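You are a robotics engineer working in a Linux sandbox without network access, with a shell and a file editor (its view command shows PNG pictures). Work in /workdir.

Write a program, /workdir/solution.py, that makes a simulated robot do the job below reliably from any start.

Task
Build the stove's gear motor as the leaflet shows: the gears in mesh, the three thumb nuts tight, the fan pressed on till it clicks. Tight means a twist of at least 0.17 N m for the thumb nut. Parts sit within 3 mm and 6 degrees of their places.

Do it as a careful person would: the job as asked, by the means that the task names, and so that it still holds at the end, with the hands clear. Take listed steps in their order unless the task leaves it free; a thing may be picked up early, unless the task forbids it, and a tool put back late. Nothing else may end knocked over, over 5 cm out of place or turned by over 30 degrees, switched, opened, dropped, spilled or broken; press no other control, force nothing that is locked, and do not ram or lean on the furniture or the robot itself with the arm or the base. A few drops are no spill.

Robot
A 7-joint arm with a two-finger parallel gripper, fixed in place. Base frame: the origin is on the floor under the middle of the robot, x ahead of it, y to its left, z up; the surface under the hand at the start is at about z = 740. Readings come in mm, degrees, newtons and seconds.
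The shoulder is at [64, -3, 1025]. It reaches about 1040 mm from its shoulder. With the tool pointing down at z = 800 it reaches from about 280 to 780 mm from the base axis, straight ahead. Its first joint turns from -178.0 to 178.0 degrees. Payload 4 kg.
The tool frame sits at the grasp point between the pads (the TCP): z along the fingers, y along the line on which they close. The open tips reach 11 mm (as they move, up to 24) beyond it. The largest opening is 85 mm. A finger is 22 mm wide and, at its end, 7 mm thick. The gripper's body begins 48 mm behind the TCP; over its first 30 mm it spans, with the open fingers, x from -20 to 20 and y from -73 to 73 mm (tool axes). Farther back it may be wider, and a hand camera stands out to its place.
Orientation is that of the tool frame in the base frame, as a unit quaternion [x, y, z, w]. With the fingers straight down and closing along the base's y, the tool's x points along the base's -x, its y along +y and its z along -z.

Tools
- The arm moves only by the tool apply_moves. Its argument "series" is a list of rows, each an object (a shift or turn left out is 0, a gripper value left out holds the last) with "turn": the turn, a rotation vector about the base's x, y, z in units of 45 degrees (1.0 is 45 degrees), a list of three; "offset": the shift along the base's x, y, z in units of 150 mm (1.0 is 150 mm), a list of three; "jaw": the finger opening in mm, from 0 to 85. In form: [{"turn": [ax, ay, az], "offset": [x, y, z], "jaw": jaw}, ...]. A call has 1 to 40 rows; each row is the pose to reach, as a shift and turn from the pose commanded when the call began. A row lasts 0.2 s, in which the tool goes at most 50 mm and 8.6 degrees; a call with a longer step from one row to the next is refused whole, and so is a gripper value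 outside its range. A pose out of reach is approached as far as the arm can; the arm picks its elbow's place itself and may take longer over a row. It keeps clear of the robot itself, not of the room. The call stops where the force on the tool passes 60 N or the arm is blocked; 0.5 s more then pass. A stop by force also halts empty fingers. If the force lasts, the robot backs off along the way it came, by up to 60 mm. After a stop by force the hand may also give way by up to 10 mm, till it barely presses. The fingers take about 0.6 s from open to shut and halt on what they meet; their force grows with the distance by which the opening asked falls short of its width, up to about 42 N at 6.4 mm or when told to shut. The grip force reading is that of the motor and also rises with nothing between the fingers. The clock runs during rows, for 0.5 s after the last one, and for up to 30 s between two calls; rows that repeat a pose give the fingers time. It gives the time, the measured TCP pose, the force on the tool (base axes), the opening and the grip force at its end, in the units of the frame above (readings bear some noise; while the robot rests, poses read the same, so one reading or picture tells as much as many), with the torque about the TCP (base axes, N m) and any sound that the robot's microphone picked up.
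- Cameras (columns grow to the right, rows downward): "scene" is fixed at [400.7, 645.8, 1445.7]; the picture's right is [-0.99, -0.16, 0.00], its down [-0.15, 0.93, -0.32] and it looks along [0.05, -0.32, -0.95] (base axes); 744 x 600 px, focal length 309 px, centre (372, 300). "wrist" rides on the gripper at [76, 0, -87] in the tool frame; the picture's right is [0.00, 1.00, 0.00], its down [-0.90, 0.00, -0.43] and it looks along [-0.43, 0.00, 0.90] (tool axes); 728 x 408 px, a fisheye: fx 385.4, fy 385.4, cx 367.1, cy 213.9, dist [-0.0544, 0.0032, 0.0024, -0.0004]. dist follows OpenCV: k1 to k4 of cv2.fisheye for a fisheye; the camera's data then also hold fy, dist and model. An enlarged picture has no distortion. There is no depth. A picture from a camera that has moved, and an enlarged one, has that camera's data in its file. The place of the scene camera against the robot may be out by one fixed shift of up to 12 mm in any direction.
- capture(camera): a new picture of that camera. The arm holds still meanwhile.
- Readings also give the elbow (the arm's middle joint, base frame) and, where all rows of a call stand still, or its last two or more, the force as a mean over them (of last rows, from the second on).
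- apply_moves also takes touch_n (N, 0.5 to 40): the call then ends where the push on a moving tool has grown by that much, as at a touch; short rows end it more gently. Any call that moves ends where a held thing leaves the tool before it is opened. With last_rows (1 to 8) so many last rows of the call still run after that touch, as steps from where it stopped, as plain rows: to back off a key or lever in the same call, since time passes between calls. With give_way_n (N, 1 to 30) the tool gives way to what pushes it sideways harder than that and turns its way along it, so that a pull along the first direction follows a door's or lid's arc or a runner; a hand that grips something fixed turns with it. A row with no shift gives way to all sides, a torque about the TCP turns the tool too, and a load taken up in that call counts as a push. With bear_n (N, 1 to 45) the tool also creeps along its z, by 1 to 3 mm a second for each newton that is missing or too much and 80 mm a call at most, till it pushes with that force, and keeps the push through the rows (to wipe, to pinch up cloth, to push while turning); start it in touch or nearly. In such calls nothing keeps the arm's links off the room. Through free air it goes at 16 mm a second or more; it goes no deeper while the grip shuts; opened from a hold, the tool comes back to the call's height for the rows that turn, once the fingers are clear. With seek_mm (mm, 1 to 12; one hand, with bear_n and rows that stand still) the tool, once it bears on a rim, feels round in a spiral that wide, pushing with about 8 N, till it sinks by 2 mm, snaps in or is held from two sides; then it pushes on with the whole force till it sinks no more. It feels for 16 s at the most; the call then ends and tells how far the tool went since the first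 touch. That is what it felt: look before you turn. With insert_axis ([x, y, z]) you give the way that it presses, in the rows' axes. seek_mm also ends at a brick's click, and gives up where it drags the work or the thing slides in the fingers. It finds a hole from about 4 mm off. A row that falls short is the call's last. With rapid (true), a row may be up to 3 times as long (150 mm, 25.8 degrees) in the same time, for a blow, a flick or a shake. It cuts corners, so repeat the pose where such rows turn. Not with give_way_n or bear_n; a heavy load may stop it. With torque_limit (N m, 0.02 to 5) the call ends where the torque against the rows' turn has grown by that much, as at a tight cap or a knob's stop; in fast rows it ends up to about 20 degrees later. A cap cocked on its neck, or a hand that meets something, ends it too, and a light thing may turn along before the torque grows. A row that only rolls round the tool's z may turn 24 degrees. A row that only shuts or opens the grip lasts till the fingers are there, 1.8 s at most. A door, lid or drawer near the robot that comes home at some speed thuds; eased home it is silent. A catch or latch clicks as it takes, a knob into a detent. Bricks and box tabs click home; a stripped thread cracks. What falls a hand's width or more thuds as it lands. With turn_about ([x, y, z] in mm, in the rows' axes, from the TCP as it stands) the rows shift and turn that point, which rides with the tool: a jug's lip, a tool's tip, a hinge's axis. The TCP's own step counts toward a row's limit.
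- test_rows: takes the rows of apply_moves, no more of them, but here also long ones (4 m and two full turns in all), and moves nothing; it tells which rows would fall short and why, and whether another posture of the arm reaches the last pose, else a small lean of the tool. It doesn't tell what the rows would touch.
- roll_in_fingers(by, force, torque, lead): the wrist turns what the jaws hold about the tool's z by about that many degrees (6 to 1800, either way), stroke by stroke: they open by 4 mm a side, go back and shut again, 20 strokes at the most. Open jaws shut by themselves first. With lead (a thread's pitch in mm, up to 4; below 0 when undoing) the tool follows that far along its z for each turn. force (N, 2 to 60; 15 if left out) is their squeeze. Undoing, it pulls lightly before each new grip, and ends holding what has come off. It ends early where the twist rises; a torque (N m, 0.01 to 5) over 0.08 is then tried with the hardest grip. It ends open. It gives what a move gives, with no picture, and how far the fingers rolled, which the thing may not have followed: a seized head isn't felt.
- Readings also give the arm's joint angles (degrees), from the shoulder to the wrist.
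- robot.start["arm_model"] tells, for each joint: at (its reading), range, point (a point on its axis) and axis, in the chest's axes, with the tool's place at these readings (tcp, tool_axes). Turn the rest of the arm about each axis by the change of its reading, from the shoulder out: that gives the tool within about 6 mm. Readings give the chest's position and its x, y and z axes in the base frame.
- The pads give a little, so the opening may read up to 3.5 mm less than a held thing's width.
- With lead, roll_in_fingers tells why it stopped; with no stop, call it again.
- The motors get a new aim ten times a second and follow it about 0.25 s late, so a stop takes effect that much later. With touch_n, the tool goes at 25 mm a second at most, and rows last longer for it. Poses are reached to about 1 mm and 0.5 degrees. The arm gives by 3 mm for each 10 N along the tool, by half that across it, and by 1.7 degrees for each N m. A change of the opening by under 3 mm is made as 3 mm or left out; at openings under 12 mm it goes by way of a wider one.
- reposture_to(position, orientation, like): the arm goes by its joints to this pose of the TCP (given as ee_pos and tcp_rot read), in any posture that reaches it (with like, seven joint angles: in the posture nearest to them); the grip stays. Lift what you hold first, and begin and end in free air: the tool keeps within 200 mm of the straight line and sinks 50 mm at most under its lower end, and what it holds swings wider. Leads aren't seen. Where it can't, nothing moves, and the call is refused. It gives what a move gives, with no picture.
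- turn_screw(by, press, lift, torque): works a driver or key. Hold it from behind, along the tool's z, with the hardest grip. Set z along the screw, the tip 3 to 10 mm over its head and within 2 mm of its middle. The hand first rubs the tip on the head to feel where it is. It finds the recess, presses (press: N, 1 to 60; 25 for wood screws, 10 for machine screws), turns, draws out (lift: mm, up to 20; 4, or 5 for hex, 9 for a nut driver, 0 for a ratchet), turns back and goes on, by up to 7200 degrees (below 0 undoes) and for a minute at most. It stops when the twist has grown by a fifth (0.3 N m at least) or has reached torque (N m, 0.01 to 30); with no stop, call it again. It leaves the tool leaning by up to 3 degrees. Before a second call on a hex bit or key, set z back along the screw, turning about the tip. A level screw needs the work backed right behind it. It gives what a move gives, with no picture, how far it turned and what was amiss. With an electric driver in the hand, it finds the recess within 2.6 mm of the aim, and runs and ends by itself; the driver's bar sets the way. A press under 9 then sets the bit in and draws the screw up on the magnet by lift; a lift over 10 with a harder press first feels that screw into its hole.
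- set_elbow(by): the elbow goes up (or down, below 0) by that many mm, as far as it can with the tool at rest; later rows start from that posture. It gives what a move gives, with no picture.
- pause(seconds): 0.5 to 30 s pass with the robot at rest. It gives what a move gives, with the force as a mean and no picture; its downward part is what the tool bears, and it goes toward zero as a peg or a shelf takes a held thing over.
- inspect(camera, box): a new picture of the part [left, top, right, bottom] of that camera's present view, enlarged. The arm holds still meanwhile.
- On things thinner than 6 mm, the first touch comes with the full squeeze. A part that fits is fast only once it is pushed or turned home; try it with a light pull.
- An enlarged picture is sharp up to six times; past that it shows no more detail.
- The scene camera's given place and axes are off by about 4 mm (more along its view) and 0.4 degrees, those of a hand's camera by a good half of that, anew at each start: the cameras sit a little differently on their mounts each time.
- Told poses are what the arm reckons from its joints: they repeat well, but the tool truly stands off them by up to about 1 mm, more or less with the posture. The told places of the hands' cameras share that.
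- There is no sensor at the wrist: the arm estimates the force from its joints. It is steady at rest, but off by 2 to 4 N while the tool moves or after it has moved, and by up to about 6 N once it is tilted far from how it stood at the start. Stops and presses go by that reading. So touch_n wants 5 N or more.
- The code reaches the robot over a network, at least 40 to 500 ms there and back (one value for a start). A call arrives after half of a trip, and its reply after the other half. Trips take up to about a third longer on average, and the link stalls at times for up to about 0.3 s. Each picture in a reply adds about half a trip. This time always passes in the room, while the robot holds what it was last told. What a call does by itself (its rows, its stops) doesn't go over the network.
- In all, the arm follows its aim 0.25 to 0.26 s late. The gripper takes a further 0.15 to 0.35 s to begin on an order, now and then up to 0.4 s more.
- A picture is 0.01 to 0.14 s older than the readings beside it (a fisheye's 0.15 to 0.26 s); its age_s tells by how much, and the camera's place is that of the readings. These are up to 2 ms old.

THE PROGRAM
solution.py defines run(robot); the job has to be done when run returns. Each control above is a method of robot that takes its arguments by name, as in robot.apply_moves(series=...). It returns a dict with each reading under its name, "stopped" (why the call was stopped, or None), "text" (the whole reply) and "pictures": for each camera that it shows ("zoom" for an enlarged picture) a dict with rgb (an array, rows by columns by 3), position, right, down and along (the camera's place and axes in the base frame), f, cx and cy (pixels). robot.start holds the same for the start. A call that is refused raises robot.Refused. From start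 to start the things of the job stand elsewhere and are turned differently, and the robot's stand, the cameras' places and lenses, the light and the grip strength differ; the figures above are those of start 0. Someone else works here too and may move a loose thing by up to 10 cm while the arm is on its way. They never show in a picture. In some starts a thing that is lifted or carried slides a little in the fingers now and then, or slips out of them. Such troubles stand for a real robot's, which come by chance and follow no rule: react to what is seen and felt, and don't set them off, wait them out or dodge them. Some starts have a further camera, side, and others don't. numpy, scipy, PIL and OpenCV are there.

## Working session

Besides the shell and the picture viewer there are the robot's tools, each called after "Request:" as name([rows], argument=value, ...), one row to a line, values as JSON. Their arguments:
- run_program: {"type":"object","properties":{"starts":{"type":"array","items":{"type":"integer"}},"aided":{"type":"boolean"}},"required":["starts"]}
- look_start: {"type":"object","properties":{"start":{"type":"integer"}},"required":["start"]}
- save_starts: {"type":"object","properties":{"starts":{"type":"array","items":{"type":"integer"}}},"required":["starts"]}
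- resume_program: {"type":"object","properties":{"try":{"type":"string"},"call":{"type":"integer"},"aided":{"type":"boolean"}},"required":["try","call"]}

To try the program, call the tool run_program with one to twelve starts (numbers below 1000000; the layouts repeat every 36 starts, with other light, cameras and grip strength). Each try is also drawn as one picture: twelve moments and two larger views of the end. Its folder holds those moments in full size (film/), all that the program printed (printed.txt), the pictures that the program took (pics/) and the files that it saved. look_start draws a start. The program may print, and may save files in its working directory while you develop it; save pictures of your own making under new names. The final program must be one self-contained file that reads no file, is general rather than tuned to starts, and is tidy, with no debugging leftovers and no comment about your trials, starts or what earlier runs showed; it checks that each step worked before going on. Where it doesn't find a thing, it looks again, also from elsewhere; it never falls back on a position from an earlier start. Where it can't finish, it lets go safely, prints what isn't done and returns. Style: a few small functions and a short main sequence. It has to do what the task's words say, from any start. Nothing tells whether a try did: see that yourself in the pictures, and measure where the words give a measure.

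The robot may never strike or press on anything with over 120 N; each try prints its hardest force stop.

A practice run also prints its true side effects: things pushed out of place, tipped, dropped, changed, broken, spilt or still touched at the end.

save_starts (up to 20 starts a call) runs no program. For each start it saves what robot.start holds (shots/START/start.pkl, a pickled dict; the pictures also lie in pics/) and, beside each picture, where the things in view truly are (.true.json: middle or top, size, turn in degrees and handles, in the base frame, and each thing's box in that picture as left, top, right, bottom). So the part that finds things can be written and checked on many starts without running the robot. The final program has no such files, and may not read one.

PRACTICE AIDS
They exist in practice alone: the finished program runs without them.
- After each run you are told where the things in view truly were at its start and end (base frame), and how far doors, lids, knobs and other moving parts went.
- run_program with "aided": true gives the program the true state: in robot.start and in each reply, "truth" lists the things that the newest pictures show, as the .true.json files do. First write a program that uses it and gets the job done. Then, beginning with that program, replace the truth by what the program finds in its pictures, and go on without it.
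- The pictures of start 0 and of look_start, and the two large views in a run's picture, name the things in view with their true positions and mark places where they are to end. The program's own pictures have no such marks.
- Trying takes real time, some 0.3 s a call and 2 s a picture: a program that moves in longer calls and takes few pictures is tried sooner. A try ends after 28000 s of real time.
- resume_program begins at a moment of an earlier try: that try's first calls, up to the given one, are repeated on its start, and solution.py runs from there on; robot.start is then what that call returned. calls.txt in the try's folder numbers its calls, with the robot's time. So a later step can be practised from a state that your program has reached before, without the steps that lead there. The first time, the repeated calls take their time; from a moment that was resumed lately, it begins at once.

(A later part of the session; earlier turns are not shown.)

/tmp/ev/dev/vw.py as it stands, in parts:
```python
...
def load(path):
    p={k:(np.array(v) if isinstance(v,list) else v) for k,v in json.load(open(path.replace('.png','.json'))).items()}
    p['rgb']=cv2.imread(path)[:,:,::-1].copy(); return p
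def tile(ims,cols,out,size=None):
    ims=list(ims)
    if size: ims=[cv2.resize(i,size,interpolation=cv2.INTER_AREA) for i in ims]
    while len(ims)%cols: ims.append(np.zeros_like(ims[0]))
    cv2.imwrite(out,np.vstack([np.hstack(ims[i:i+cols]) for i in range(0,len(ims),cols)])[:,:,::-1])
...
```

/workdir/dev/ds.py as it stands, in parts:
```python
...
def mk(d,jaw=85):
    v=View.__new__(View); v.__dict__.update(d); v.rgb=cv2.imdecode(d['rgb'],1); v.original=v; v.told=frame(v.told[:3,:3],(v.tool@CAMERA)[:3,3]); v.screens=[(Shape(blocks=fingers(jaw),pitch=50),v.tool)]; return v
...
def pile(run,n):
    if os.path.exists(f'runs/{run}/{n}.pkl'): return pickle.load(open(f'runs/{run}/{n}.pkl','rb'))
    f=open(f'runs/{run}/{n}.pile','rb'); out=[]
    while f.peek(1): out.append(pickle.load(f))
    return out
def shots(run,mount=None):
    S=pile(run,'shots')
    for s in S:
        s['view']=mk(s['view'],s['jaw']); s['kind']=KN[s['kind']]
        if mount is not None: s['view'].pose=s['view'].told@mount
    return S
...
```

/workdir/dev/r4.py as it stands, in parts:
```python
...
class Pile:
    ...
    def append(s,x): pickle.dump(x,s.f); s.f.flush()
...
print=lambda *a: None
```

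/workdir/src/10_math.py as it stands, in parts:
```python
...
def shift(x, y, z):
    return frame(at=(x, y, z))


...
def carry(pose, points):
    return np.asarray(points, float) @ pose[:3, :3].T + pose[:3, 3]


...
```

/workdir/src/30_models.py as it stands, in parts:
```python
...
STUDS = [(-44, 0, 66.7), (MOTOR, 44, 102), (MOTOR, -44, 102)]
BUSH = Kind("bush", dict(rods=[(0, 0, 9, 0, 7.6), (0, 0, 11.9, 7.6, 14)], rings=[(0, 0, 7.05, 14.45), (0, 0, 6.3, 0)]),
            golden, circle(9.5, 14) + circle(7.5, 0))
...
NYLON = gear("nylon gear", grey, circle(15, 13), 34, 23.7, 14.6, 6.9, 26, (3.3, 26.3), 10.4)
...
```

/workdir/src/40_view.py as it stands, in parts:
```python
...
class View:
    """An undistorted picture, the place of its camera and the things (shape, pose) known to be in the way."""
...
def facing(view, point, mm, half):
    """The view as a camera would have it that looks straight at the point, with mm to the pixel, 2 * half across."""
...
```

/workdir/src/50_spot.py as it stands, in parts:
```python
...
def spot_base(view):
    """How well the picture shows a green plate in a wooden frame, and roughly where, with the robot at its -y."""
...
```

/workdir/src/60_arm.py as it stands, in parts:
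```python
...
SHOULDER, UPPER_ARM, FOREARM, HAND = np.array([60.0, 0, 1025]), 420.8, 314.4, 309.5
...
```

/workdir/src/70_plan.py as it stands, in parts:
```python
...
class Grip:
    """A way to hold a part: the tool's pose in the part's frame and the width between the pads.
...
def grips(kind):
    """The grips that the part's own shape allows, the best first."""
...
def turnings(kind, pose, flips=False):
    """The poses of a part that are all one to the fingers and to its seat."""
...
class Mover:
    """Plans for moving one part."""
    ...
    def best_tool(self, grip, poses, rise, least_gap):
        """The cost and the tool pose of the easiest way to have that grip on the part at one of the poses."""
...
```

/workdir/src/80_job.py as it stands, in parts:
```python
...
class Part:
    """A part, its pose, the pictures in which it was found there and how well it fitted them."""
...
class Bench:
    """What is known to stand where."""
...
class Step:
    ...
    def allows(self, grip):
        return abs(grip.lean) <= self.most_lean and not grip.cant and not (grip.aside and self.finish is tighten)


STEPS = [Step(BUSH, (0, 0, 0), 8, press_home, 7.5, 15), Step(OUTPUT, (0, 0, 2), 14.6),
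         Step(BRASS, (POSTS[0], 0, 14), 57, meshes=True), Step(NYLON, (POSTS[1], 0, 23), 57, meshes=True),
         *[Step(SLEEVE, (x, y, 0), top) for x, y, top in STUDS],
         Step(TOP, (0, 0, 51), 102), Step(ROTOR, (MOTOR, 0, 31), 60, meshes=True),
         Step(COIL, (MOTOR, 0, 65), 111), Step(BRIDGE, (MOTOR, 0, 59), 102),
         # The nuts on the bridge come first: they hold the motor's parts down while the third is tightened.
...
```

```bash
cd /workdir; F='above|^ sight|twisted|roll|last turn|touch|pressed|pushed|doubt|HEARD|^cal'; for s in 84 95 97; do echo "=========== $s: falls $(grep -c 'LET FALL' runs/027_start$s/log.txt)"; n=$(grep -n "== step" runs/027_start$s/log.txt | tail -1 | cut -d: -f1); if [ $s = 95 ]; then n=$(grep -n "== step 11" runs/027_start$s/log.txt | cut -d: -f1); fi; tail -n +$n runs/027_start$s/log.txt | grep -vE "$F" | cut -c1-170 | head -32; done
```

```text
=========== 84: falls 2
== step 3 nylon gear t 840.30 call 367
pick nylon gear grip (0.00 0.00 21.5) 0.00 share (0.74 0.67 0.82 0.74) moved 0.74 tilt 5.26 z 741.55
  LET FALL nylon gear 69.18 (9.3 29.4 107.5)
TROUBLE let fall jaw 19.60 at (568.5 335.0 900.0) t 869.60
 found nylon gear 0.65 at (608.2 452.1 756.6) tilt 0.28 [err -1 -1 4 t180]
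pick nylon gear grip (0.00 0.00 21.5) 0.00 share (0.62 0.64 0.69 0.60) moved 0.50 tilt 0.38 z 743.20
TROUBLE the fingers missed the nylon gear jaw 20.70 at (608.2 451.6 784.3) t 916.80
 found nylon gear 0.72 at (608.4 451.6 756.1) tilt 0.29 [err -1 -0 3 t180]
pick nylon gear grip (0.00 0.00 21.5) 0.00 share (0.64 0.77 0.60 0.77) moved 0.52 tilt 0.29 z 742.63
TROUBLE the fingers missed the nylon gear jaw 20.70 at (608.3 451.9 784.2) t 959.40
 found nylon gear 0.71 at (608.4 451.9 756.6) tilt 0.20 [err -1 -0 4 t180]
pick nylon gear grip (0.00 0.00 21.5) 0.00 share (0.63 0.79 0.63 0.71) moved 0.64 tilt 0.23 z 742.92
TROUBLE the fingers missed the nylon gear jaw 20.70 at (608.3 451.4 784.7) t 1002.50
 found nylon gear 0.72 at (608.9 451.3 756.2) tilt 0.37 [err -0 -1 3 t180]
pick nylon gear grip (0.00 0.00 21.5) 0.00 share (0.63 0.79 0.59 0.75) moved 0.54 tilt 0.34 z 742.91
TROUBLE the fingers missed the nylon gear jaw 20.70 at (608.1 451.0 784.4) t 1048.80
 found nylon gear 0.71 at (608.8 452.0 756.5) tilt 0.11 [err -0 0 4 t180]
pick nylon gear grip (0.00 0.00 21.5) 0.00 share (0.01 0.79 0.62 0.72) moved 0.25 tilt 0.11 z 743.13
TROUBLE the nylon gear is not where it was jaw 21.50 at (608.9 452.1 809.8) t 1088.20
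 found nylon gear 0.68 at (555.0 493.2 756.1) tilt 0.23 [err -1 -1 3 t180]
pick nylon gear grip (0.00 0.00 21.5) 0.00 share (0.63 0.80 0.62 0.60) moved 0.46 tilt 0.27 z 742.66
TROUBLE the fingers missed the nylon gear jaw 20.70 at (555.0 492.9 784.3) t 1129.30
 found nylon gear 0.71 at (555.4 493.2 756.4) tilt 0.24 [err -1 -1 3 t180]
pick nylon gear grip (0.00 0.00 21.5) 0.00 share (0.64 0.75 0.78 0.60) moved 0.49 tilt 0.29 z 742.98
TROUBLE the fingers missed the nylon gear jaw 20.70 at (555.3 493.2 784.6) t 1174.50
 found nylon gear 0.71 at (555.3 493.1 756.6) tilt 0.11 [err -1 -1 4 t180]
pick nylon gear grip (0.00 0.00 21.5) 0.00 share (0.64 0.80 0.65 0.67) moved 0.53 tilt 0.21 z 743.11
TROUBLE the fingers missed the nylon gear jaw 20.70 at (555.6 492.8 784.9) t 1224.20
 found nylon gear 0.72 at (556.2 492.5 756.3) tilt 0.28 [err 0 -2 3 t180]
pick nylon gear grip (0.00 0.00 21.5) 0.00 share (0.62 0.77 0.76 0.58) moved 0.61 tilt 0.33 z 742.85
TROUBLE the fingers missed the nylon gear jaw 20.70 at (556.2 492.6 784.3) t 1265.30
 found nylon gear 0.71 at (556.3 492.6 756.5) tilt 0.18 [err 0 -1 3 t180]
=========== 95: falls 7
== step 11 nut t 1746.20 call 829
pick nut grip (0.00 0.00 9.7) 0.00 share (0.76 0.74 0.76 0.72) moved 0.37 tilt 0.00 z 740.00
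  LET FALL nut 61.49 (153.1 -81.7 122.2)
TROUBLE let fall jaw 30.40 at (627.1 190.0 907.2) t 1770.00
 gone nut 0.73 6.09
 found nut 0.75 at (548.8 101.7 747.2) tilt 0.00 [err -0 -0 0 t0]
 found nut 0.74 at (589.0 122.1 747.2) tilt 0.00 [err -0 -1 0 t0]
pick nut grip (0.00 0.00 9.7) 0.00 share (0.78 0.80 0.79 0.59) moved 0.19 tilt 0.00 z 740.00
  lowered off (-0.24 0.22 6.4) F 2.00 jaw 24.30 stops so far: 1, the hardest at 60 N
 seated share 0.76 off 0.35 [err -1 -1 -0 t0]
== step 12 nut t 2005.70 call 881
pick nut grip (0.00 0.00 9.7) 0.00 share (0.77 0.79 0.80 0.61) moved 0.21 tilt 0.00 z 740.00
 set down (573.9 127.0 747.3) tilt 0.02 off -0.03 None
 found nut 0.77 at (574.2 127.0 747.2) tilt 0.00 [err 0 0 0 t0]
pick nut grip (0.00 0.00 9.7) 0.00 share (0.77 0.73 0.80 0.73) moved 0.29 tilt 0.00 z 740.00
 set down (574.0 126.6 747.1) tilt 0.37 off -0.13 None
 found nut 0.77 at (574.3 126.4 747.5) tilt 2.56 [err 0 -1 1 t0]
pick nut grip (0.00 0.00 9.7) 0.00 share (0.77 0.72 0.73 0.74) moved 1.09 tilt 0.00 z 740.00
 set down (575.4 127.5 747.2) tilt 0.30 off 0.37 None
 found nut 0.75 at (575.8 127.5 747.2) tilt 0.00 [err 1 -1 0 t0]
pick nut grip (0.00 0.00 9.7) 0.00 share (0.76 0.72 0.66 0.80) moved 0.42 tilt 0.00 z 740.00
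 set down (574.2 128.0 747.2) tilt 0.72 off 0.07 None
 found nut 0.73 at (574.3 127.6 747.2) tilt 0.00 [err 0 -0 0 t0]
pick nut grip (0.00 0.00 9.7) 0.00 share (0.80 0.72 0.70 0.77) moved 0.18 tilt 0.00 z 740.00
 set down (574.2 127.2 747.3) tilt 0.26 off -0.23 None
 found nut 0.79 at (574.3 126.8 747.8) tilt 3.31 [err 0 -0 1 t0]
pick nut grip (0.00 0.00 9.7) 0.00 share (0.79 0.75 0.70 0.74) moved 1.45 tilt 0.00 z 740.00
 set down (573.9 127.4 747.1) tilt 0.16 off 0.07 None
 found nut 0.80 at (573.3 127.0 747.7) tilt 2.59 [err 0 0 1 t0]
pick nut grip (0.00 0.00 9.7) 0.00 share (0.79 0.72 0.80 0.70) moved 1.22 tilt 0.00 z 740.00
 set down (573.8 126.8 747.4) tilt 0.32 off 0.17 None
 found nut 0.75 at (574.0 126.4 747.2) tilt 0.00 [err 0 -1 0 t0]
=========== 97: falls 8
== step 9 coil t 2270.60 call 976
pick coil grip (22.0 0.00 9.0) 7.50 share (0.85 0.78 0.76) moved 0.40 tilt 8.79 z 741.76
  LET FALL coil 14.60 (110.2 -10.2 141.5)
TROUBLE let fall jaw 63.60 at (618.8 300.2 917.8) t 2305.10
 on seat? 0.31 -0.91
 found coil 0.60 at (764.7 403.4 783.4) tilt 129.01 [err 134 100 -60 t32]
GAVE UP no coil is to be seen ()
STOPPED no coil is to be seen
END cpu 3991.96 MB 541
```

```bash
cd /workdir; grep -n -B8 -m1 "stops so far" runs/027_start95/log.txt | cut -c1-260; grep -E "short by" runs/027_start*/log.txt | cut -c1-330; cat > dev/t33.py <<'E'
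"Can every seat be reached in every layout?"
exec(open('dev/ds.py').read())
for s in map(int,sys.argv[1:]):
    _,base=spot_base(View(load(f'shots/{s}/pics/000_scene.png')))
    b=Bench(base); out=[]
    for st in STEPS:
        part=Part(st.kind,b.base@shift(*st.seat)); m=Mover(b,part); seats=turnings(st.kind,part.pose)
        g=next((g for g in grips(st.kind) if st.allows(g) and m.best_tool(g,seats,st.drop+20,0.3)[1] is not None),None)
        if g is None or g.lean: out.append((st.kind.name,g and float(g.lean)))
        if st.finish is press_home and m.best_tool(Grip((0,0,st.kind.shape.high[2]),0,0,0),turnings(BUSH,part.pose),40,0)[1] is None: out.append(('press',st.kind.name))
        b.fitted.append(part)
    print(s,[int(np.linalg.norm((carry(base,p)-SHOULDER)[:2])) for p in STUDS],out,flush=True)
E
export OMP_NUM_THREADS=1; python dev/t33.py $(seq 0 17) > view/o1.txt & python dev/t33.py $(seq 18 35) > view/o2.txt; wait; cat view/o1.txt view/o2.txt
```

```text
86-== step 6 sleeve t 788.20 call 415
87- push sleeve (490.8 542.8 767.0) (471.9 472.3 767.0)
88- found sleeve 0.88 at (460.6 436.3 747.7) tilt 90.00 [err 1 0 -0 t90]
89-pick sleeve grip (0.00 0.00 30.0) -67.50 share (0.79 0.88 0.84 0.89) moved 0.28 tilt 89.98 z 747.59
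90- set down (491.4 465.3 765.8) tilt 0.62 off -0.81 None
91- found sleeve 0.90 at (490.9 465.5 765.3) tilt 0.00 [err -0 -1 0 t180]
92-pick sleeve grip (0.00 0.00 42.0) 0.00 share (0.82 0.92 0.86 0.88) moved 0.35 tilt 0.00 z 740.00
93- sight share 0.65 0.68 slid (0.26 -0.10 -0.01) (0.04 0.21 0.01) host (0.21 0.06 -0.00)
94:  above off (0.14 0.75 104.3) F 2.00 jaw 16.00 stops so far: 1, the hardest at 60 N
runs/027_start97/log.txt:   short by (0.62 -0.12 68.5) (-0.43 0.84 0.50) joints (63.7 68.9 50.1 55.6 -5.4 87.8 -113.2) planned (45.7 68.7 0.00 54.5 33.7 88.8 -138.8) F (-0.20 -2.2 2.4) 
runs/027_start97/log.txt:   short by (0.68 -0.39 68.5) (-0.44 0.48 0.15) joints (63.6 68.4 49.5 56.2 -4.9 87.1 -112.9) planned (45.7 68.5 0.00 54.8 33.7 88.5 -138.8) F (0.70 -2.9 2.8) 
0 [517, 574, 489] []
1 [608, 688, 606] []
2 [513, 573, 488] []
3 [514, 586, 504] []
4 [520, 571, 485] []
5 [567, 637, 553] []
6 [530, 605, 523] []
7 [562, 646, 566] []
8 [523, 605, 524] []
9 [562, 619, 533] []
10 [575, 647, 564] []
11 [529, 579, 492] []
12 [565, 645, 564] []
13 [558, 660, 586] []
14 [567, 636, 552] []
15 [451, 530, 450] []
16 [512, 544, 456] []
17 [576, 619, 532] []
18 [571, 572, 485] []
19 [454, 519, 435] []
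20 [524, 565, 478] []
21 [449, 521, 439] []
22 [591, 628, 540] []
23 [628, 697, 613] [('sleeve', -7.5), ('nut', None)]
24 [525, 583, 498] []
25 [620, 685, 601] []
26 [530, 622, 544] []
27 [524, 609, 529] []
28 [579, 558, 475] []
29 [584, 618, 530] []
30 [519, 579, 493] []
31 [461, 507, 421] []
32 [558, 620, 535] []
33 [455, 513, 428] []
34 [575, 647, 564] []
35 [513, 583, 500] []
```

```bash
cd /workdir; grep -n -i -E "stop|force" runs/027_start95/calls.txt | head; sed -n '70,87p' runs/027_start95/log.txt | cut -c1-200; sed -n '410,445p' runs/027_start95/calls.txt | tr '\n' ';'; python - <<'E'
exec(open('dev/ds.py').read())
S=shots('027_start84'); P=[s for s in S if s['kind'] is NYLON and s['tag']=='pick']
A=pile('027_start84','again')[-1]
ims=[P[0]['view'].rgb,P[1]['view'].rgb]
for d in A['views'][:2]:
    v=mk(d); ims.append(facing(v,np.array([556.,493,753]),0.11,364).rgb)
tile(ims,2,'view/a.png',(700,700))
E
```

```text
 sight share 0.74 0.75 slid (0.07 0.02 -0.01) (0.06 0.10 -0.01) host (-0.28 -0.07 -0.00)
  above off (-0.25 -0.50 69.3) F 1.80 jaw 16.00 
  lowered off (-0.25 -0.00 0.23) F 8.00 jaw 16.00 
 seated share 0.75 off 0.20 [err 0 0 0 t0]
== step 5 sleeve t 673.50 call 356
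pick sleeve grip (0.00 0.00 42.0) -7.50 share (0.72 0.87 0.86 0.92) moved 0.41 tilt 0.00 z 740.00
  HEARD heard: thud
  LET FALL sleeve 14.68 (98.4 34.4 140.2)
TROUBLE let fall jaw 21.70 at (668.7 309.7 938.2) t 697.60
 on seat? 0.18 22.85
 found sleeve 0.76 at (672.7 304.5 789.3) tilt 0.00 [err 1 -1 0 t0]
pick sleeve grip (0.00 0.00 42.0) -7.50 share (0.76 0.76 0.68 0.86) moved 0.20 tilt 0.00 z 764.00
 sight share 0.62 0.64 slid (-0.06 -0.21 -0.00) (0.07 0.00 0.44) host (-0.05 0.45 -0.00)
  above off (-0.31 0.00 104.8) F 2.60 jaw 16.00 
  lowered off (0.36 -0.04 0.01) F 4.50 jaw 16.00 
 seated share 0.71 off 0.73 [err 0 -1 1 t0]
== step 6 sleeve t 788.20 call 415
 push sleeve (490.8 542.8 767.0) (471.9 472.3 767.0)
410 780.8 s apply_moves;411 782.8 s apply_moves;412 784.3 s apply_moves;413 786.7 s apply_moves;414 786.8 s inspect;415 788.2 s apply_moves;416 796.0 s apply_moves;417 801.2 s apply_moves;418 804.7 s apply_moves;419 808.7 s apply_moves;420 815.2 s apply_moves;421 817.8 s apply_moves;422 819.7 s apply_moves;423 826.2 s apply_moves;424 827.6 s apply_moves;425 827.7 s inspect;426 828.6 s apply_moves;427 832.9 s apply_moves;428 834.3 s apply_moves;429 834.4 s inspect;430 835.3 s apply_moves;431 838.6 s apply_moves;432 840.0 s apply_moves;433 840.1 s inspect;434 842.3 s apply_moves;435 847.8 s apply_moves;436 852.2 s apply_moves;437 852.3 s inspect;438 853.3 s apply_moves;439 855.9 s apply_moves;440 857.1 s apply_moves;441 858.3 s apply_moves;442 859.4 s apply_moves;443 860.6 s apply_moves;444 862.4 s apply_moves;445 864.6 s apply_moves;
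```

View /workdir/view/a.png

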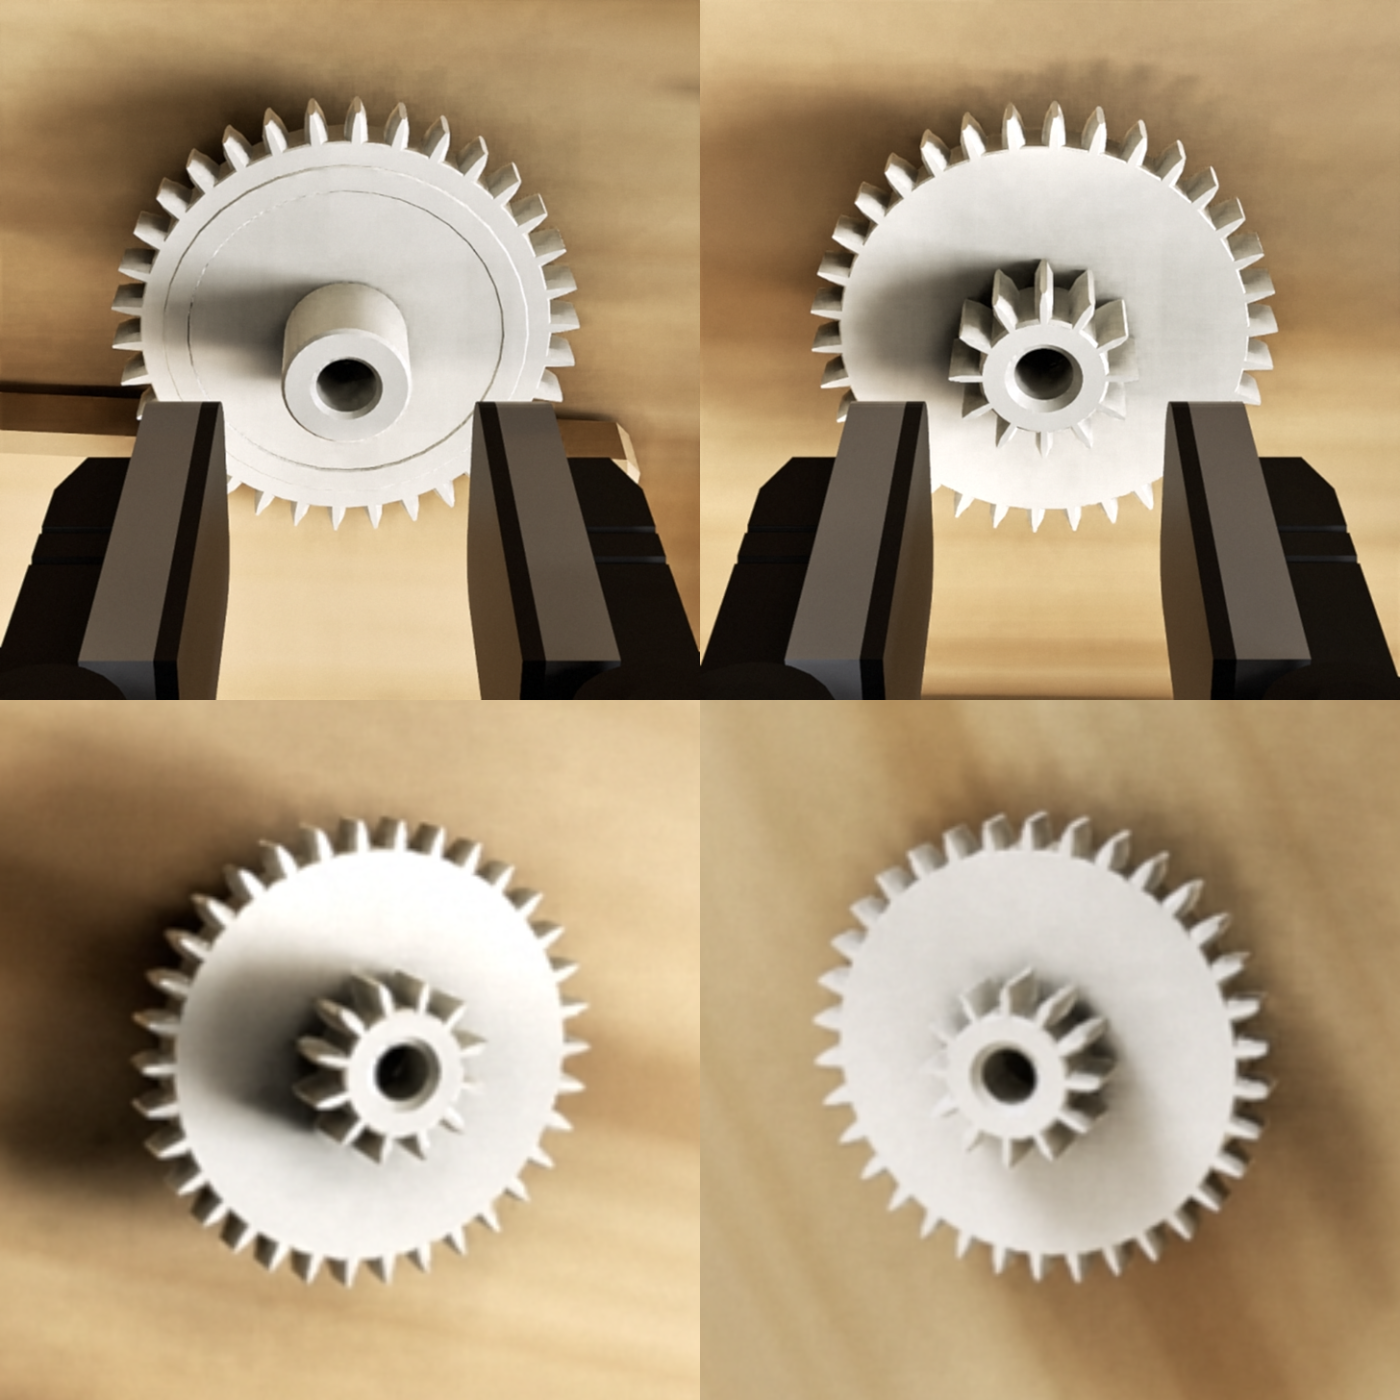

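```bash
cd /workdir; ls; wc -l src/*.py; cat dev/build.sh; cat src/10_math.py src/20_shape.py src/30_models.py
```

```text
dev
pics
runs
shots
solution.py
src
start0
view
   90 src/10_math.py
   89 src/20_shape.py
  153 src/30_models.py
  214 src/40_view.py
  188 src/50_spot.py
  167 src/60_arm.py
  137 src/70_plan.py
  532 src/80_job.py
 1570 total
cat src/[1-9]*.py $1 > solution.py; python -c "import ast;ast.parse(open('solution.py').read())"
import contextlib
import copy
import functools
import itertools

import cv2
import numpy as np
from numpy.lib.stride_tricks import sliding_window_view
from scipy import linalg, ndimage
from scipy.spatial.transform import Rotation


class Trouble(Exception):
    """A step did not work."""


# ---------------------------------------------------------------- frames (mm, degrees)

X, Y, Z = np.eye(3)
TABLE = 740.0


def unit(v):
    return v / np.maximum(np.linalg.norm(v, axis=-1, keepdims=True), 1e-12)


def frame(rot=np.eye(3), at=(0, 0, 0)):
    pose = np.eye(4)
    pose[:3, :3], pose[:3, 3] = rot, at
    return pose


def shift(x, y, z):
    return frame(at=(x, y, z))


def turn(rotvec):
    return frame(cv2.Rodrigues(np.radians(np.asarray(rotvec, float)))[0])


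def inverse(pose):
    return frame(pose[:3, :3].T, -pose[:3, :3].T @ pose[:3, 3])


def carry(pose, points):
    return np.asarray(points, float) @ pose[:3, :3].T + pose[:3, 3]


def moved(pose, by):
    return shift(*by) @ pose


def nudged(pose, x):
    """The pose shifted by x[:3] and turned by x[3:6] along its own axes."""
    return pose @ frame(turn(x[3:6])[:3, :3], x[:3])


def turn_between(a, b):
    """The rotation vector, in the outer frame, that takes pose a's axes to pose b's."""
    return Rotation.from_matrix(b[:3, :3] @ a[:3, :3].T).as_rotvec(degrees=True)


def angle(a, b):
    return np.degrees(np.arccos(np.clip(unit(a) @ unit(b), -1, 1)))


def tilt(pose):
    return angle(pose[:3, 2], Z)


def angle_about(a, b, axis):
    return np.degrees(np.arctan2(np.cross(a, b) @ axis, a @ b - (a @ axis) * (b @ axis)))


def swing(a, b):
    """The least turn that takes direction a to direction b."""
    axis = np.cross(a, b)
    if np.linalg.norm(axis) < 1e-9:
        axis = np.cross(a, X if abs(a[0]) < 0.9 else Y)
    return turn(unit(axis) * angle(a, b))


def heading(azimuth, elevation=0.0):
    a, e = np.radians([azimuth, elevation])
    return np.array([np.cos(a) * np.cos(e), np.sin(a) * np.cos(e), np.sin(e)])


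def bearing(v):
    return np.degrees(np.arctan2(v[1], v[0]))


# ---------------------------------------------------------------- shapes

class Shape:
    """Upright rods (x, y, radius, foot, top) and blocks (x0, x1, y0, y1, z0, z1) with their edges.

    rings (x, y, radius, z) and paths (lists of corners) are further edges on them;
    cores are rods that hide what is behind them but show no clean edge themselves;
    fringes are rods that neither hide nor show, round teeth and blades.
    """

    def __init__(self, rods=(), blocks=(), rings=(), paths=(), cores=(), fringes=(), pitch=1.5):
        self.pitch = pitch
        self.shafts = np.array(rods, float).reshape(-1, 5)
        self.rods = np.array([*rods, *cores], float).reshape(-1, 5)
        self.bulk = np.array([*rods, *cores, *fringes], float).reshape(-1, 5)
        self.blocks = np.array(blocks, float).reshape(-1, 3, 2)
        rims = [(x, y, r, z) for x, y, r, *ends in rods for z in ends]
        lines = [pair for path in paths for pair in zip(path, path[1:])]
        for block in self.blocks:
            corners = np.array(list(itertools.product(*block)))
            lines += [(a, b) for a, b in itertools.combinations(corners, 2) if (a != b).sum() == 1]
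        pieces = [self.ring(*ring) for ring in [*rims, *rings]] + [self.line(*pair) for pair in lines]
        self.points, self.tangents = map(np.vstack, zip(*pieces))
        self.hull = np.vstack([self.points] + [self.ring(x, y, r, z)[0] for x, y, r, *ends in [*cores, *fringes] for z in ends])
        self.low, self.high = self.hull.min(0), self.hull.max(0)

    def ring(self, x, y, r, z):
        a = np.linspace(0, 2 * np.pi, max(12, int(2 * np.pi * r / self.pitch)), endpoint=False)
        c, s = np.cos(a), np.sin(a)
        return np.c_[x + r * c, y + r * s, z + 0 * a], np.c_[-s, c, 0 * a]

    def line(self, a, b):
        a, b = np.asarray(a, float), np.asarray(b, float)
        n = max(1, int(np.linalg.norm(b - a) / self.pitch))
        return a + np.outer((np.arange(n) + 0.5) / n, b - a), np.tile(unit(b - a), (n, 1))

    def distance(self, points):
        """How far each point is from the nearest solid; below zero inside."""
        p = points[:, None]
        rods = np.stack([np.linalg.norm(p[..., :2] - self.bulk[:, :2], axis=2) - self.bulk[:, 2],
                         np.maximum(self.bulk[:, 3] - p[..., 2], p[..., 2] - self.bulk[:, 4])], 2)
        blocks = np.maximum(self.blocks[..., 0] - p, p - self.blocks[..., 1])
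        return np.hstack([np.linalg.norm(d.clip(0), axis=2) + d.max(2).clip(None, 0) for d in (rods, blocks)]).min(1)

    def nearest(self, points):
        """How near any of the points comes, up to 30 mm."""
        close = points[((points > self.low - 30) & (points < self.high + 30)).all(1)]
        return min(30, self.distance(close).min()) if len(close) else 30

    def hides(self, points, eye, skin=-0.15):
        """Which points have one of the solids, grown by skin, between them and the eye."""
        p, d = points[:, None], (eye - points)[:, None] + 1e-9
        a, b = (self.blocks[..., 0] - skin - p) / d, (self.blocks[..., 1] + skin - p) / d
        by_block = np.minimum(a, b).max(2).clip(0) < np.maximum(a, b).min(2).clip(None, 1)
        q, flat = p[..., :2] - self.rods[:, :2], (d[..., :2] ** 2).sum(2)
        mid = -(q * d[..., :2]).sum(2) / flat
        half = np.sqrt((mid ** 2 - ((q ** 2).sum(2) - (self.rods[:, 2] + skin) ** 2) / flat).clip(0))
        a, b = (self.rods[:, 3] - skin - p[..., 2]) / d[..., 2], (self.rods[:, 4] + skin - p[..., 2]) / d[..., 2]
        enter = np.maximum(mid - half, np.minimum(a, b)).clip(0)
        leave = np.minimum(mid + half, np.maximum(a, b)).clip(None, 1)
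        return by_block.any(1) | (enter < leave).any(1)

    def edges(self, eye, every=1):
        """The edge points that show from the eye, with their tangents."""
        pieces = [(self.points, self.tangents)]
        for x, y, r, foot, top in self.shafts:
            away = np.hypot(eye[0] - x, eye[1] - y)
            if away > 1.5 * r:
                for side in (-1, 1):
                    a = np.arctan2(eye[1] - y, eye[0] - x) + side * np.arccos(r / away)
                    xy = (x + r * np.cos(a), y + r * np.sin(a))
                    pieces.append(self.line((*xy, foot), (*xy, top)))
        points, tangents = (np.vstack(piece)[::every] for piece in zip(*pieces))
        shown = ~self.hides(points, eye)
        return points[shown], tangents[shown]



def clearance(shape, pose, things):
    """How near the shape, at that pose, comes to the table or to one of the things (shape, pose)."""
    points = carry(pose, shape.hull)
    low, high = points.min(0) - 30, points.max(0) + 30
    gaps = [points[:, 2].min() - TABLE]
    for other, place in things:
        theirs = carry(place, other.hull)
        if (theirs.max(0) > low).all() and (theirs.min(0) < high).all():
            gaps += [other.nearest(carry(inverse(place), points)), shape.nearest(carry(inverse(pose), theirs))]
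    return min(gaps)

# ---------------------------------------------------------------- the things

class Kind:
    """A kind of part, in a frame with z along its axis and the origin at its foot.

    period is the turn about z after which it looks the same (0 if round); tint tells which colours it may have
    at the points of its flesh; sketch, how its outline is simplified for a rough search.
    """

    def __init__(self, name, spec, tint, flesh, period=0, flips=False, sketch=None):
        self.name, self.tint, self.flesh, self.period, self.flips = name, tint, np.array(flesh, float), period, flips
        self.shape = Shape(**spec)
        self.middle = (self.shape.low + self.shape.high) / 2 * ((1, 1, 1) if period == 360 else Z)
        self.size = 2 * np.linalg.norm(self.shape.hull - self.middle, axis=1).max()
        self.sketch = Shape(**{**spec, **(sketch or {})}, pitch=self.size / 14)

    def attitudes(self, most_tilt, step=15):
        """Turns that cover the ways in which it may lie."""
        return [turn(heading(azimuth) * lean) @ turn(Z * yaw)
                for lean in range(0, min(most_tilt, 90 if self.flips else 180) + 1, step)
                for azimuth in np.linspace(0, 360, max(1, round(360 * np.sin(np.radians(lean)) / step)), endpoint=False)
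                for yaw in range(0, max(int(self.period), 1), 10)]

    def flipped(self, pose):
        return pose @ shift(*2 * self.middle) @ turn(X * 180)

    def phases(self, pose):
        """The pose, and for a gear also the one half a tooth on."""
        return [pose, pose @ turn(Z * self.period / 2)] if 0 < self.period < 20 else [pose]

    def apart(self, a, b):
        """About how far (mm) its surface lies apart in the two poses."""
        lean = angle(a[:3, 2], b[:3, 2])
        spin = self.period and abs((angle_about(a[:3, 0], b[:3, 0], a[:3, 2]) + self.period / 2) % self.period - self.period / 2)
        turned = (min(lean, 180 - lean) if self.flips else lean) + spin
        return np.linalg.norm(carry(a, self.middle) - carry(b, self.middle)) + np.radians(turned) * self.size / 2


def circle(radius, z, n=12):
    return [heading(a) * radius + Z * z for a in np.arange(n) * 360 / n]


def gear(name, tint, flesh, teeth, root, face, hub, top, end, pinion):
    """A toothed wheel with a hub above its face, whose end shows a ring (radius, z), and a pinion or stub below."""
    flanks = [carry(turn(Z * a), [(root + 0.3, 0.8 * side, face - 0.5), (root + 3.3, 0.35 * side, face - 0.7)])
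              for a in np.arange(teeth) * 360 / teeth for side in (-1, 1)]
    under, rings = face - 6.5, [(0, 0, root, face - 0.5), (0, 0, *end), (0, 0, 6, 0)]
    spec = dict(rods=[(0, 0, hub, face, top)], cores=[(0, 0, root - 0.3, under, face - 0.2), (0, 0, 6, 0, under)],
                paths=flanks, rings=rings, fringes=[(0, 0, root + 3.5, under, face), (0, 0, pinion, 0, under)])
    return Kind(name, spec, tint, flesh, 360 / teeth, sketch=dict(paths=(), rings=[*rings, (0, 0, root + 1.5, under + 2)]))


def black(r, g, b):
    return np.maximum(r, b) < 105


def blue(r, g, b):
    return b > 1.15 * r + 5


def red(r, g, b):
    return (r > 1.5 * g) & (g < 1.35 * b + 15)


def grey(r, g, b):
    return (r < 1.15 * b + 5) & (g < 1.2 * r + 8)


def green(r, g, b):
    return (g + 6 > 1.08 * (r + 6)) & (g > b)


def wooden(r, g, b):
    return (r > g) & (g + 6 > 1.05 * (b + 6)) | (r > 244)


def golden(r, g, b):
    return (b < 0.45 * r) | (g > 0.94 * r) & (b < 0.75 * r)


POSTS, MOTOR = (36.2, 72.45), 105.7
STUDS = [(-44, 0, 66.7), (MOTOR, 44, 102), (MOTOR, -44, 102)]

BUSH = Kind("bush", dict(rods=[(0, 0, 9, 0, 7.6), (0, 0, 11.9, 7.6, 14)], rings=[(0, 0, 7.05, 14.45), (0, 0, 6.3, 0)]),
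            golden, circle(9.5, 14) + circle(7.5, 0))
OUTPUT = gear("output gear", grey, circle(16, 17) + [Z * z for z in range(30, 80, 10)], 36, 24.9, 19.6, 6, 78.6, (4.2, 80.4), 6)
BRASS = gear("brass gear", golden, circle(16, 14), 36, 25, 15.8, 7, 35.3, (3.7, 35.6), 10.4)
NYLON = gear("nylon gear", grey, circle(15, 13), 34, 23.7, 14.6, 6.9, 26, (3.3, 26.3), 10.4)
SLEEVE = Kind("sleeve", dict(rods=[(0, 0, 7.9, 0.2, 50.3)], rings=[(0, 0, 4.3, 50.6), (0, 0, 4.3, -0.1)]),
              black, [p for z in range(5, 50, 10) for p in circle(4, z, 4)], flips=True)
TOP = Kind("top plate", dict(
    blocks=[(-56, 89.1, -17, 17, 0, 7.4), (89.1, 129.65, -54.8, 54.8, 0, 7.4),
            (89.1, 129.65, 17.45, 25.6, 7.4, 13.75), (89.1, 129.65, -25.6, -17.45, 7.4, 13.75)],
    rods=[(MOTOR, y, 2.25, 13.75, 20) for y in (-21.8, 21.8)],
    rings=[*[(x, y, 3.4, 7.5) for x, y, _ in STUDS], *[(x, 0, 3.4, 7.5) for x in POSTS], (0, 0, 6.4, 7.5), (MOTOR, 0, 11, 7.5)]),
    grey, [(x, y, 8) for x in range(-40, 90, 20) for y in (-10, 10)] + [(x, y, 8) for x in (95, 120) for y in (-40, 40)], 360)
ROTOR = Kind("rotor", dict(
    rods=[(0, 0, 2.96, 70.1, 78.45), (0, 0, 3.96, 52.9, 70.1), (0, 0, 13, 34.6, 51.55), (0, 0, 13, 28.2, 31.7)],
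    cores=[(0, 0, 11, 31.7, 34.6), (0, 0, 10.3, 20.8, 28.2), (0, 0, 4.5, 0, 20.8)], fringes=[(0, 0, 9, 0, 9)],
    rings=[(0, 0, 11.8, 52.9), (0, 0, 13, 36.8), (0, 0, 1.95, 79.4), (0, 0, 10.3, 20.8)]),
    grey, circle(8, 50, 6) + circle(8, 38, 6) + circle(8, 26, 6) + [Z * 4, Z * 60])
COIL = Kind("coil", dict(
    blocks=[(-18.95, 19.9, -28.9, 28.9, 0.2, 17.7), (19.9, 40.7, 17.15, 28.9, 0.2, 17.7), (19.9, 40.7, -28.9, -17.15, 0.2, 17.7),
            (22, 48, 15.35, 17.15, -4.7, 23.3), (22, 48, -17.15, -15.35, -4.7, 23.3)],
    cores=[(35, y, 10, -2, 21) for y in (-6, 6)], rings=[(0, 0, 14, 17.8), (0, 21.6, 3.15, 17.8), (0, -21.6, 3.15, 17.8)]),
    black, [(x, y, z) for x in (-12, 12, 32) for y in (-23, 23) for z in (4, 15)], 360)
BRIDGE = Kind("bridge", dict(blocks=[(-9.9, 9.9, -52.85, 52.85, 26.8, 34.3)],
                             rods=[(0, 44, 8.95, 0, 26.8), (0, -44, 8.95, 0, 26.8), (0, 0, 8.15, 34.3, 38.2)],
                             rings=[(0, 44, 3.6, 34.35), (0, -44, 3.6, 34.35), (0, 0, 4.9, 38.45)]),
              blue, [(x, y, 31) for x in (-6, 6) for y in (-48, -32, -18, 18, 32, 48)] + [(0, 44, 10), (0, -44, 10)], 180)
NUT = Kind("nut", dict(rods=[(0, 0, 8, 0, 5), (0, 0, 12.45, 5, 14.1)], rings=[(0, 0, 3.35, 14.3), (0, 0, 3.5, 0)]),
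           golden, circle(9, 14) + circle(9, 7))
FAN = Kind("fan", dict(rods=[(0, 0, 8, 10.5, 18.6)], cores=[(0, 0, 7, 0, 10.5)], rings=[(0, 0, 7, 19.8)], fringes=[(0, 0, 23.3, 0.5, 7.3)],
                       paths=[carry(turn(Z * a), [(6.5, -1.85, 2), (22.5, -8.3, 0.8), (22.4, 8.7, 6.9), (6.5, 2.1, 7)])
                              for a in range(0, 360, 60)]), red, circle(17, 4, 6) + circle(4, 18, 4), 60)

BOARD, PLATE = TABLE + 12, TABLE + 24
LEVELS = TABLE, BOARD, PLATE
BASE = Shape(
    rods=[(0, 0, 12.85, 0, 7.45), (POSTS[0], 0, 5.9, 0, 13.75), (POSTS[1], 0, 5.9, 0, 22.75), (POSTS[0], 0, 2.92, 13.75, 55.5),
          (POSTS[1], 0, 2.92, 22.75, 55.5), *[(x, y, 2.92, 0, top - 1.5) for x, y, top in STUDS]],
    blocks=[(-58, 131.9, -56, 56, -4.5, -1.8)], fringes=[(x, y, 3, 0, top) for x, y, top in STUDS],
    rings=[(0, 0, 9.45, 7.45), *[(x, y, 5.55, 1) for x in (-46, 66) for y in (-46, 46)]], pitch=2)
BASE_MIDDLE = 37.0
PLINTH = Shape(blocks=[(-80, 154, -70, 70, -24, -6), (-57, 131, -55, 55, -6, 0)],
               fringes=[(x, y, 6, 0, 4) for x in (-46, 66) for y in (-46, 46)], pitch=3)
PEG_BOARD = Shape(
    blocks=[(-129.5, 129.5, -104, 104, -12, 0)],
    rods=[(-85, 47.8, 13.9, 0, 14.5), (101.8, -58, 17.9, 0, 29.5), (-99.5, -58, 5, 0, 8), (-0.5, 47.8, 2.2, 0, 12),
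          (85, 47.8, 2.2, 0, 12), *[(x, -58, 2.2, 0, 12) for x in (-50, -2, 46)]],
    rings=[(-85, 47.8, 6.5, 14.5), (101.8, -58, 10.9, 29.5)], pitch=2.5)
PARTS_BOARD = Shape(
    blocks=[(-139, 139, -139.5, 139.5, -12, 0), (-121, -76, -44, -36, 0, 8), (-121, -76, -88, -80, 0, 8),
            (-102.5, -93, 48, 100, 0, 12)],
    rods=[(-6.4, y, 2.2, 0, 12) for y in (-18, -106)], pitch=2.5)
LEAFLET = Shape(blocks=[(-205, 205, 0, 3, 0, 300)], pitch=3)
LEAFLET_LEAN = turn(X * -28)

# Where the pads may take each kind: the point between them, the azimuths of the hand, the width, how far the tips pass it.
HOLDS = {
    BUSH: [((0, 0, 11), [0], 24, (6, 2.5, 1)), ((0, 0, 3.7), [0], 18, (5, 2.5))],
    OUTPUT: [*[((0, 0, z), [0], 12, (14, 5)) for z in (45, 60)], ((0, 0, 16.4), [0], 57, (8, 4))],
    BRASS: [((0, 0, 27), [0], 14, (8, 4)), ((0, 0, 12.5), [0], 57, (8, 4))],
    NYLON: [((0, 0, 21.5), [0], 14, (4.5, 2.5)), ((0, 0, 11.5), [0], 54.5, (8, 4))],
    SLEEVE: [((0, 0, z), [0], 16, (7, 4)) for z in (42, 30)],
    TOP: [((66, 0, 3.7), [0, 180], 34, (6.7, 3.7, 2, 0)), *[((109.4, y, 3.7), [90, 270], 40.6, (6.7, 3.7, 2, 0)) for y in (-42, 42)]],
    ROTOR: [((0, 0, 43), [0], 26, (8, 4)), ((0, 0, 62), [0], 8, (6, 3)), ((0, 0, 15), [0], 9, (6, 3))],
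    COIL: [((22, 0, 9), [0, 180], 58, (7, 4)), *[((10.9, y, 9), [90, 270], 59.7, (2.5, -3)) for y in (-26, 26)]],
    BRIDGE: [((0, 0, 30.5), [90, 270], 20, (5, 3)), *[((0, 44, z), [0, 180], 18, (4, 2.5)) for z in (7, 12)]],
    NUT: [((0, 0, 9.7), [0], 25, (6, 3, 1))],
    FAN: [((0, 0, 15), [0], 16, (5, 2.5)), ((0, 0, 4), [0], 46.6, (6, 2.5))],
}
```

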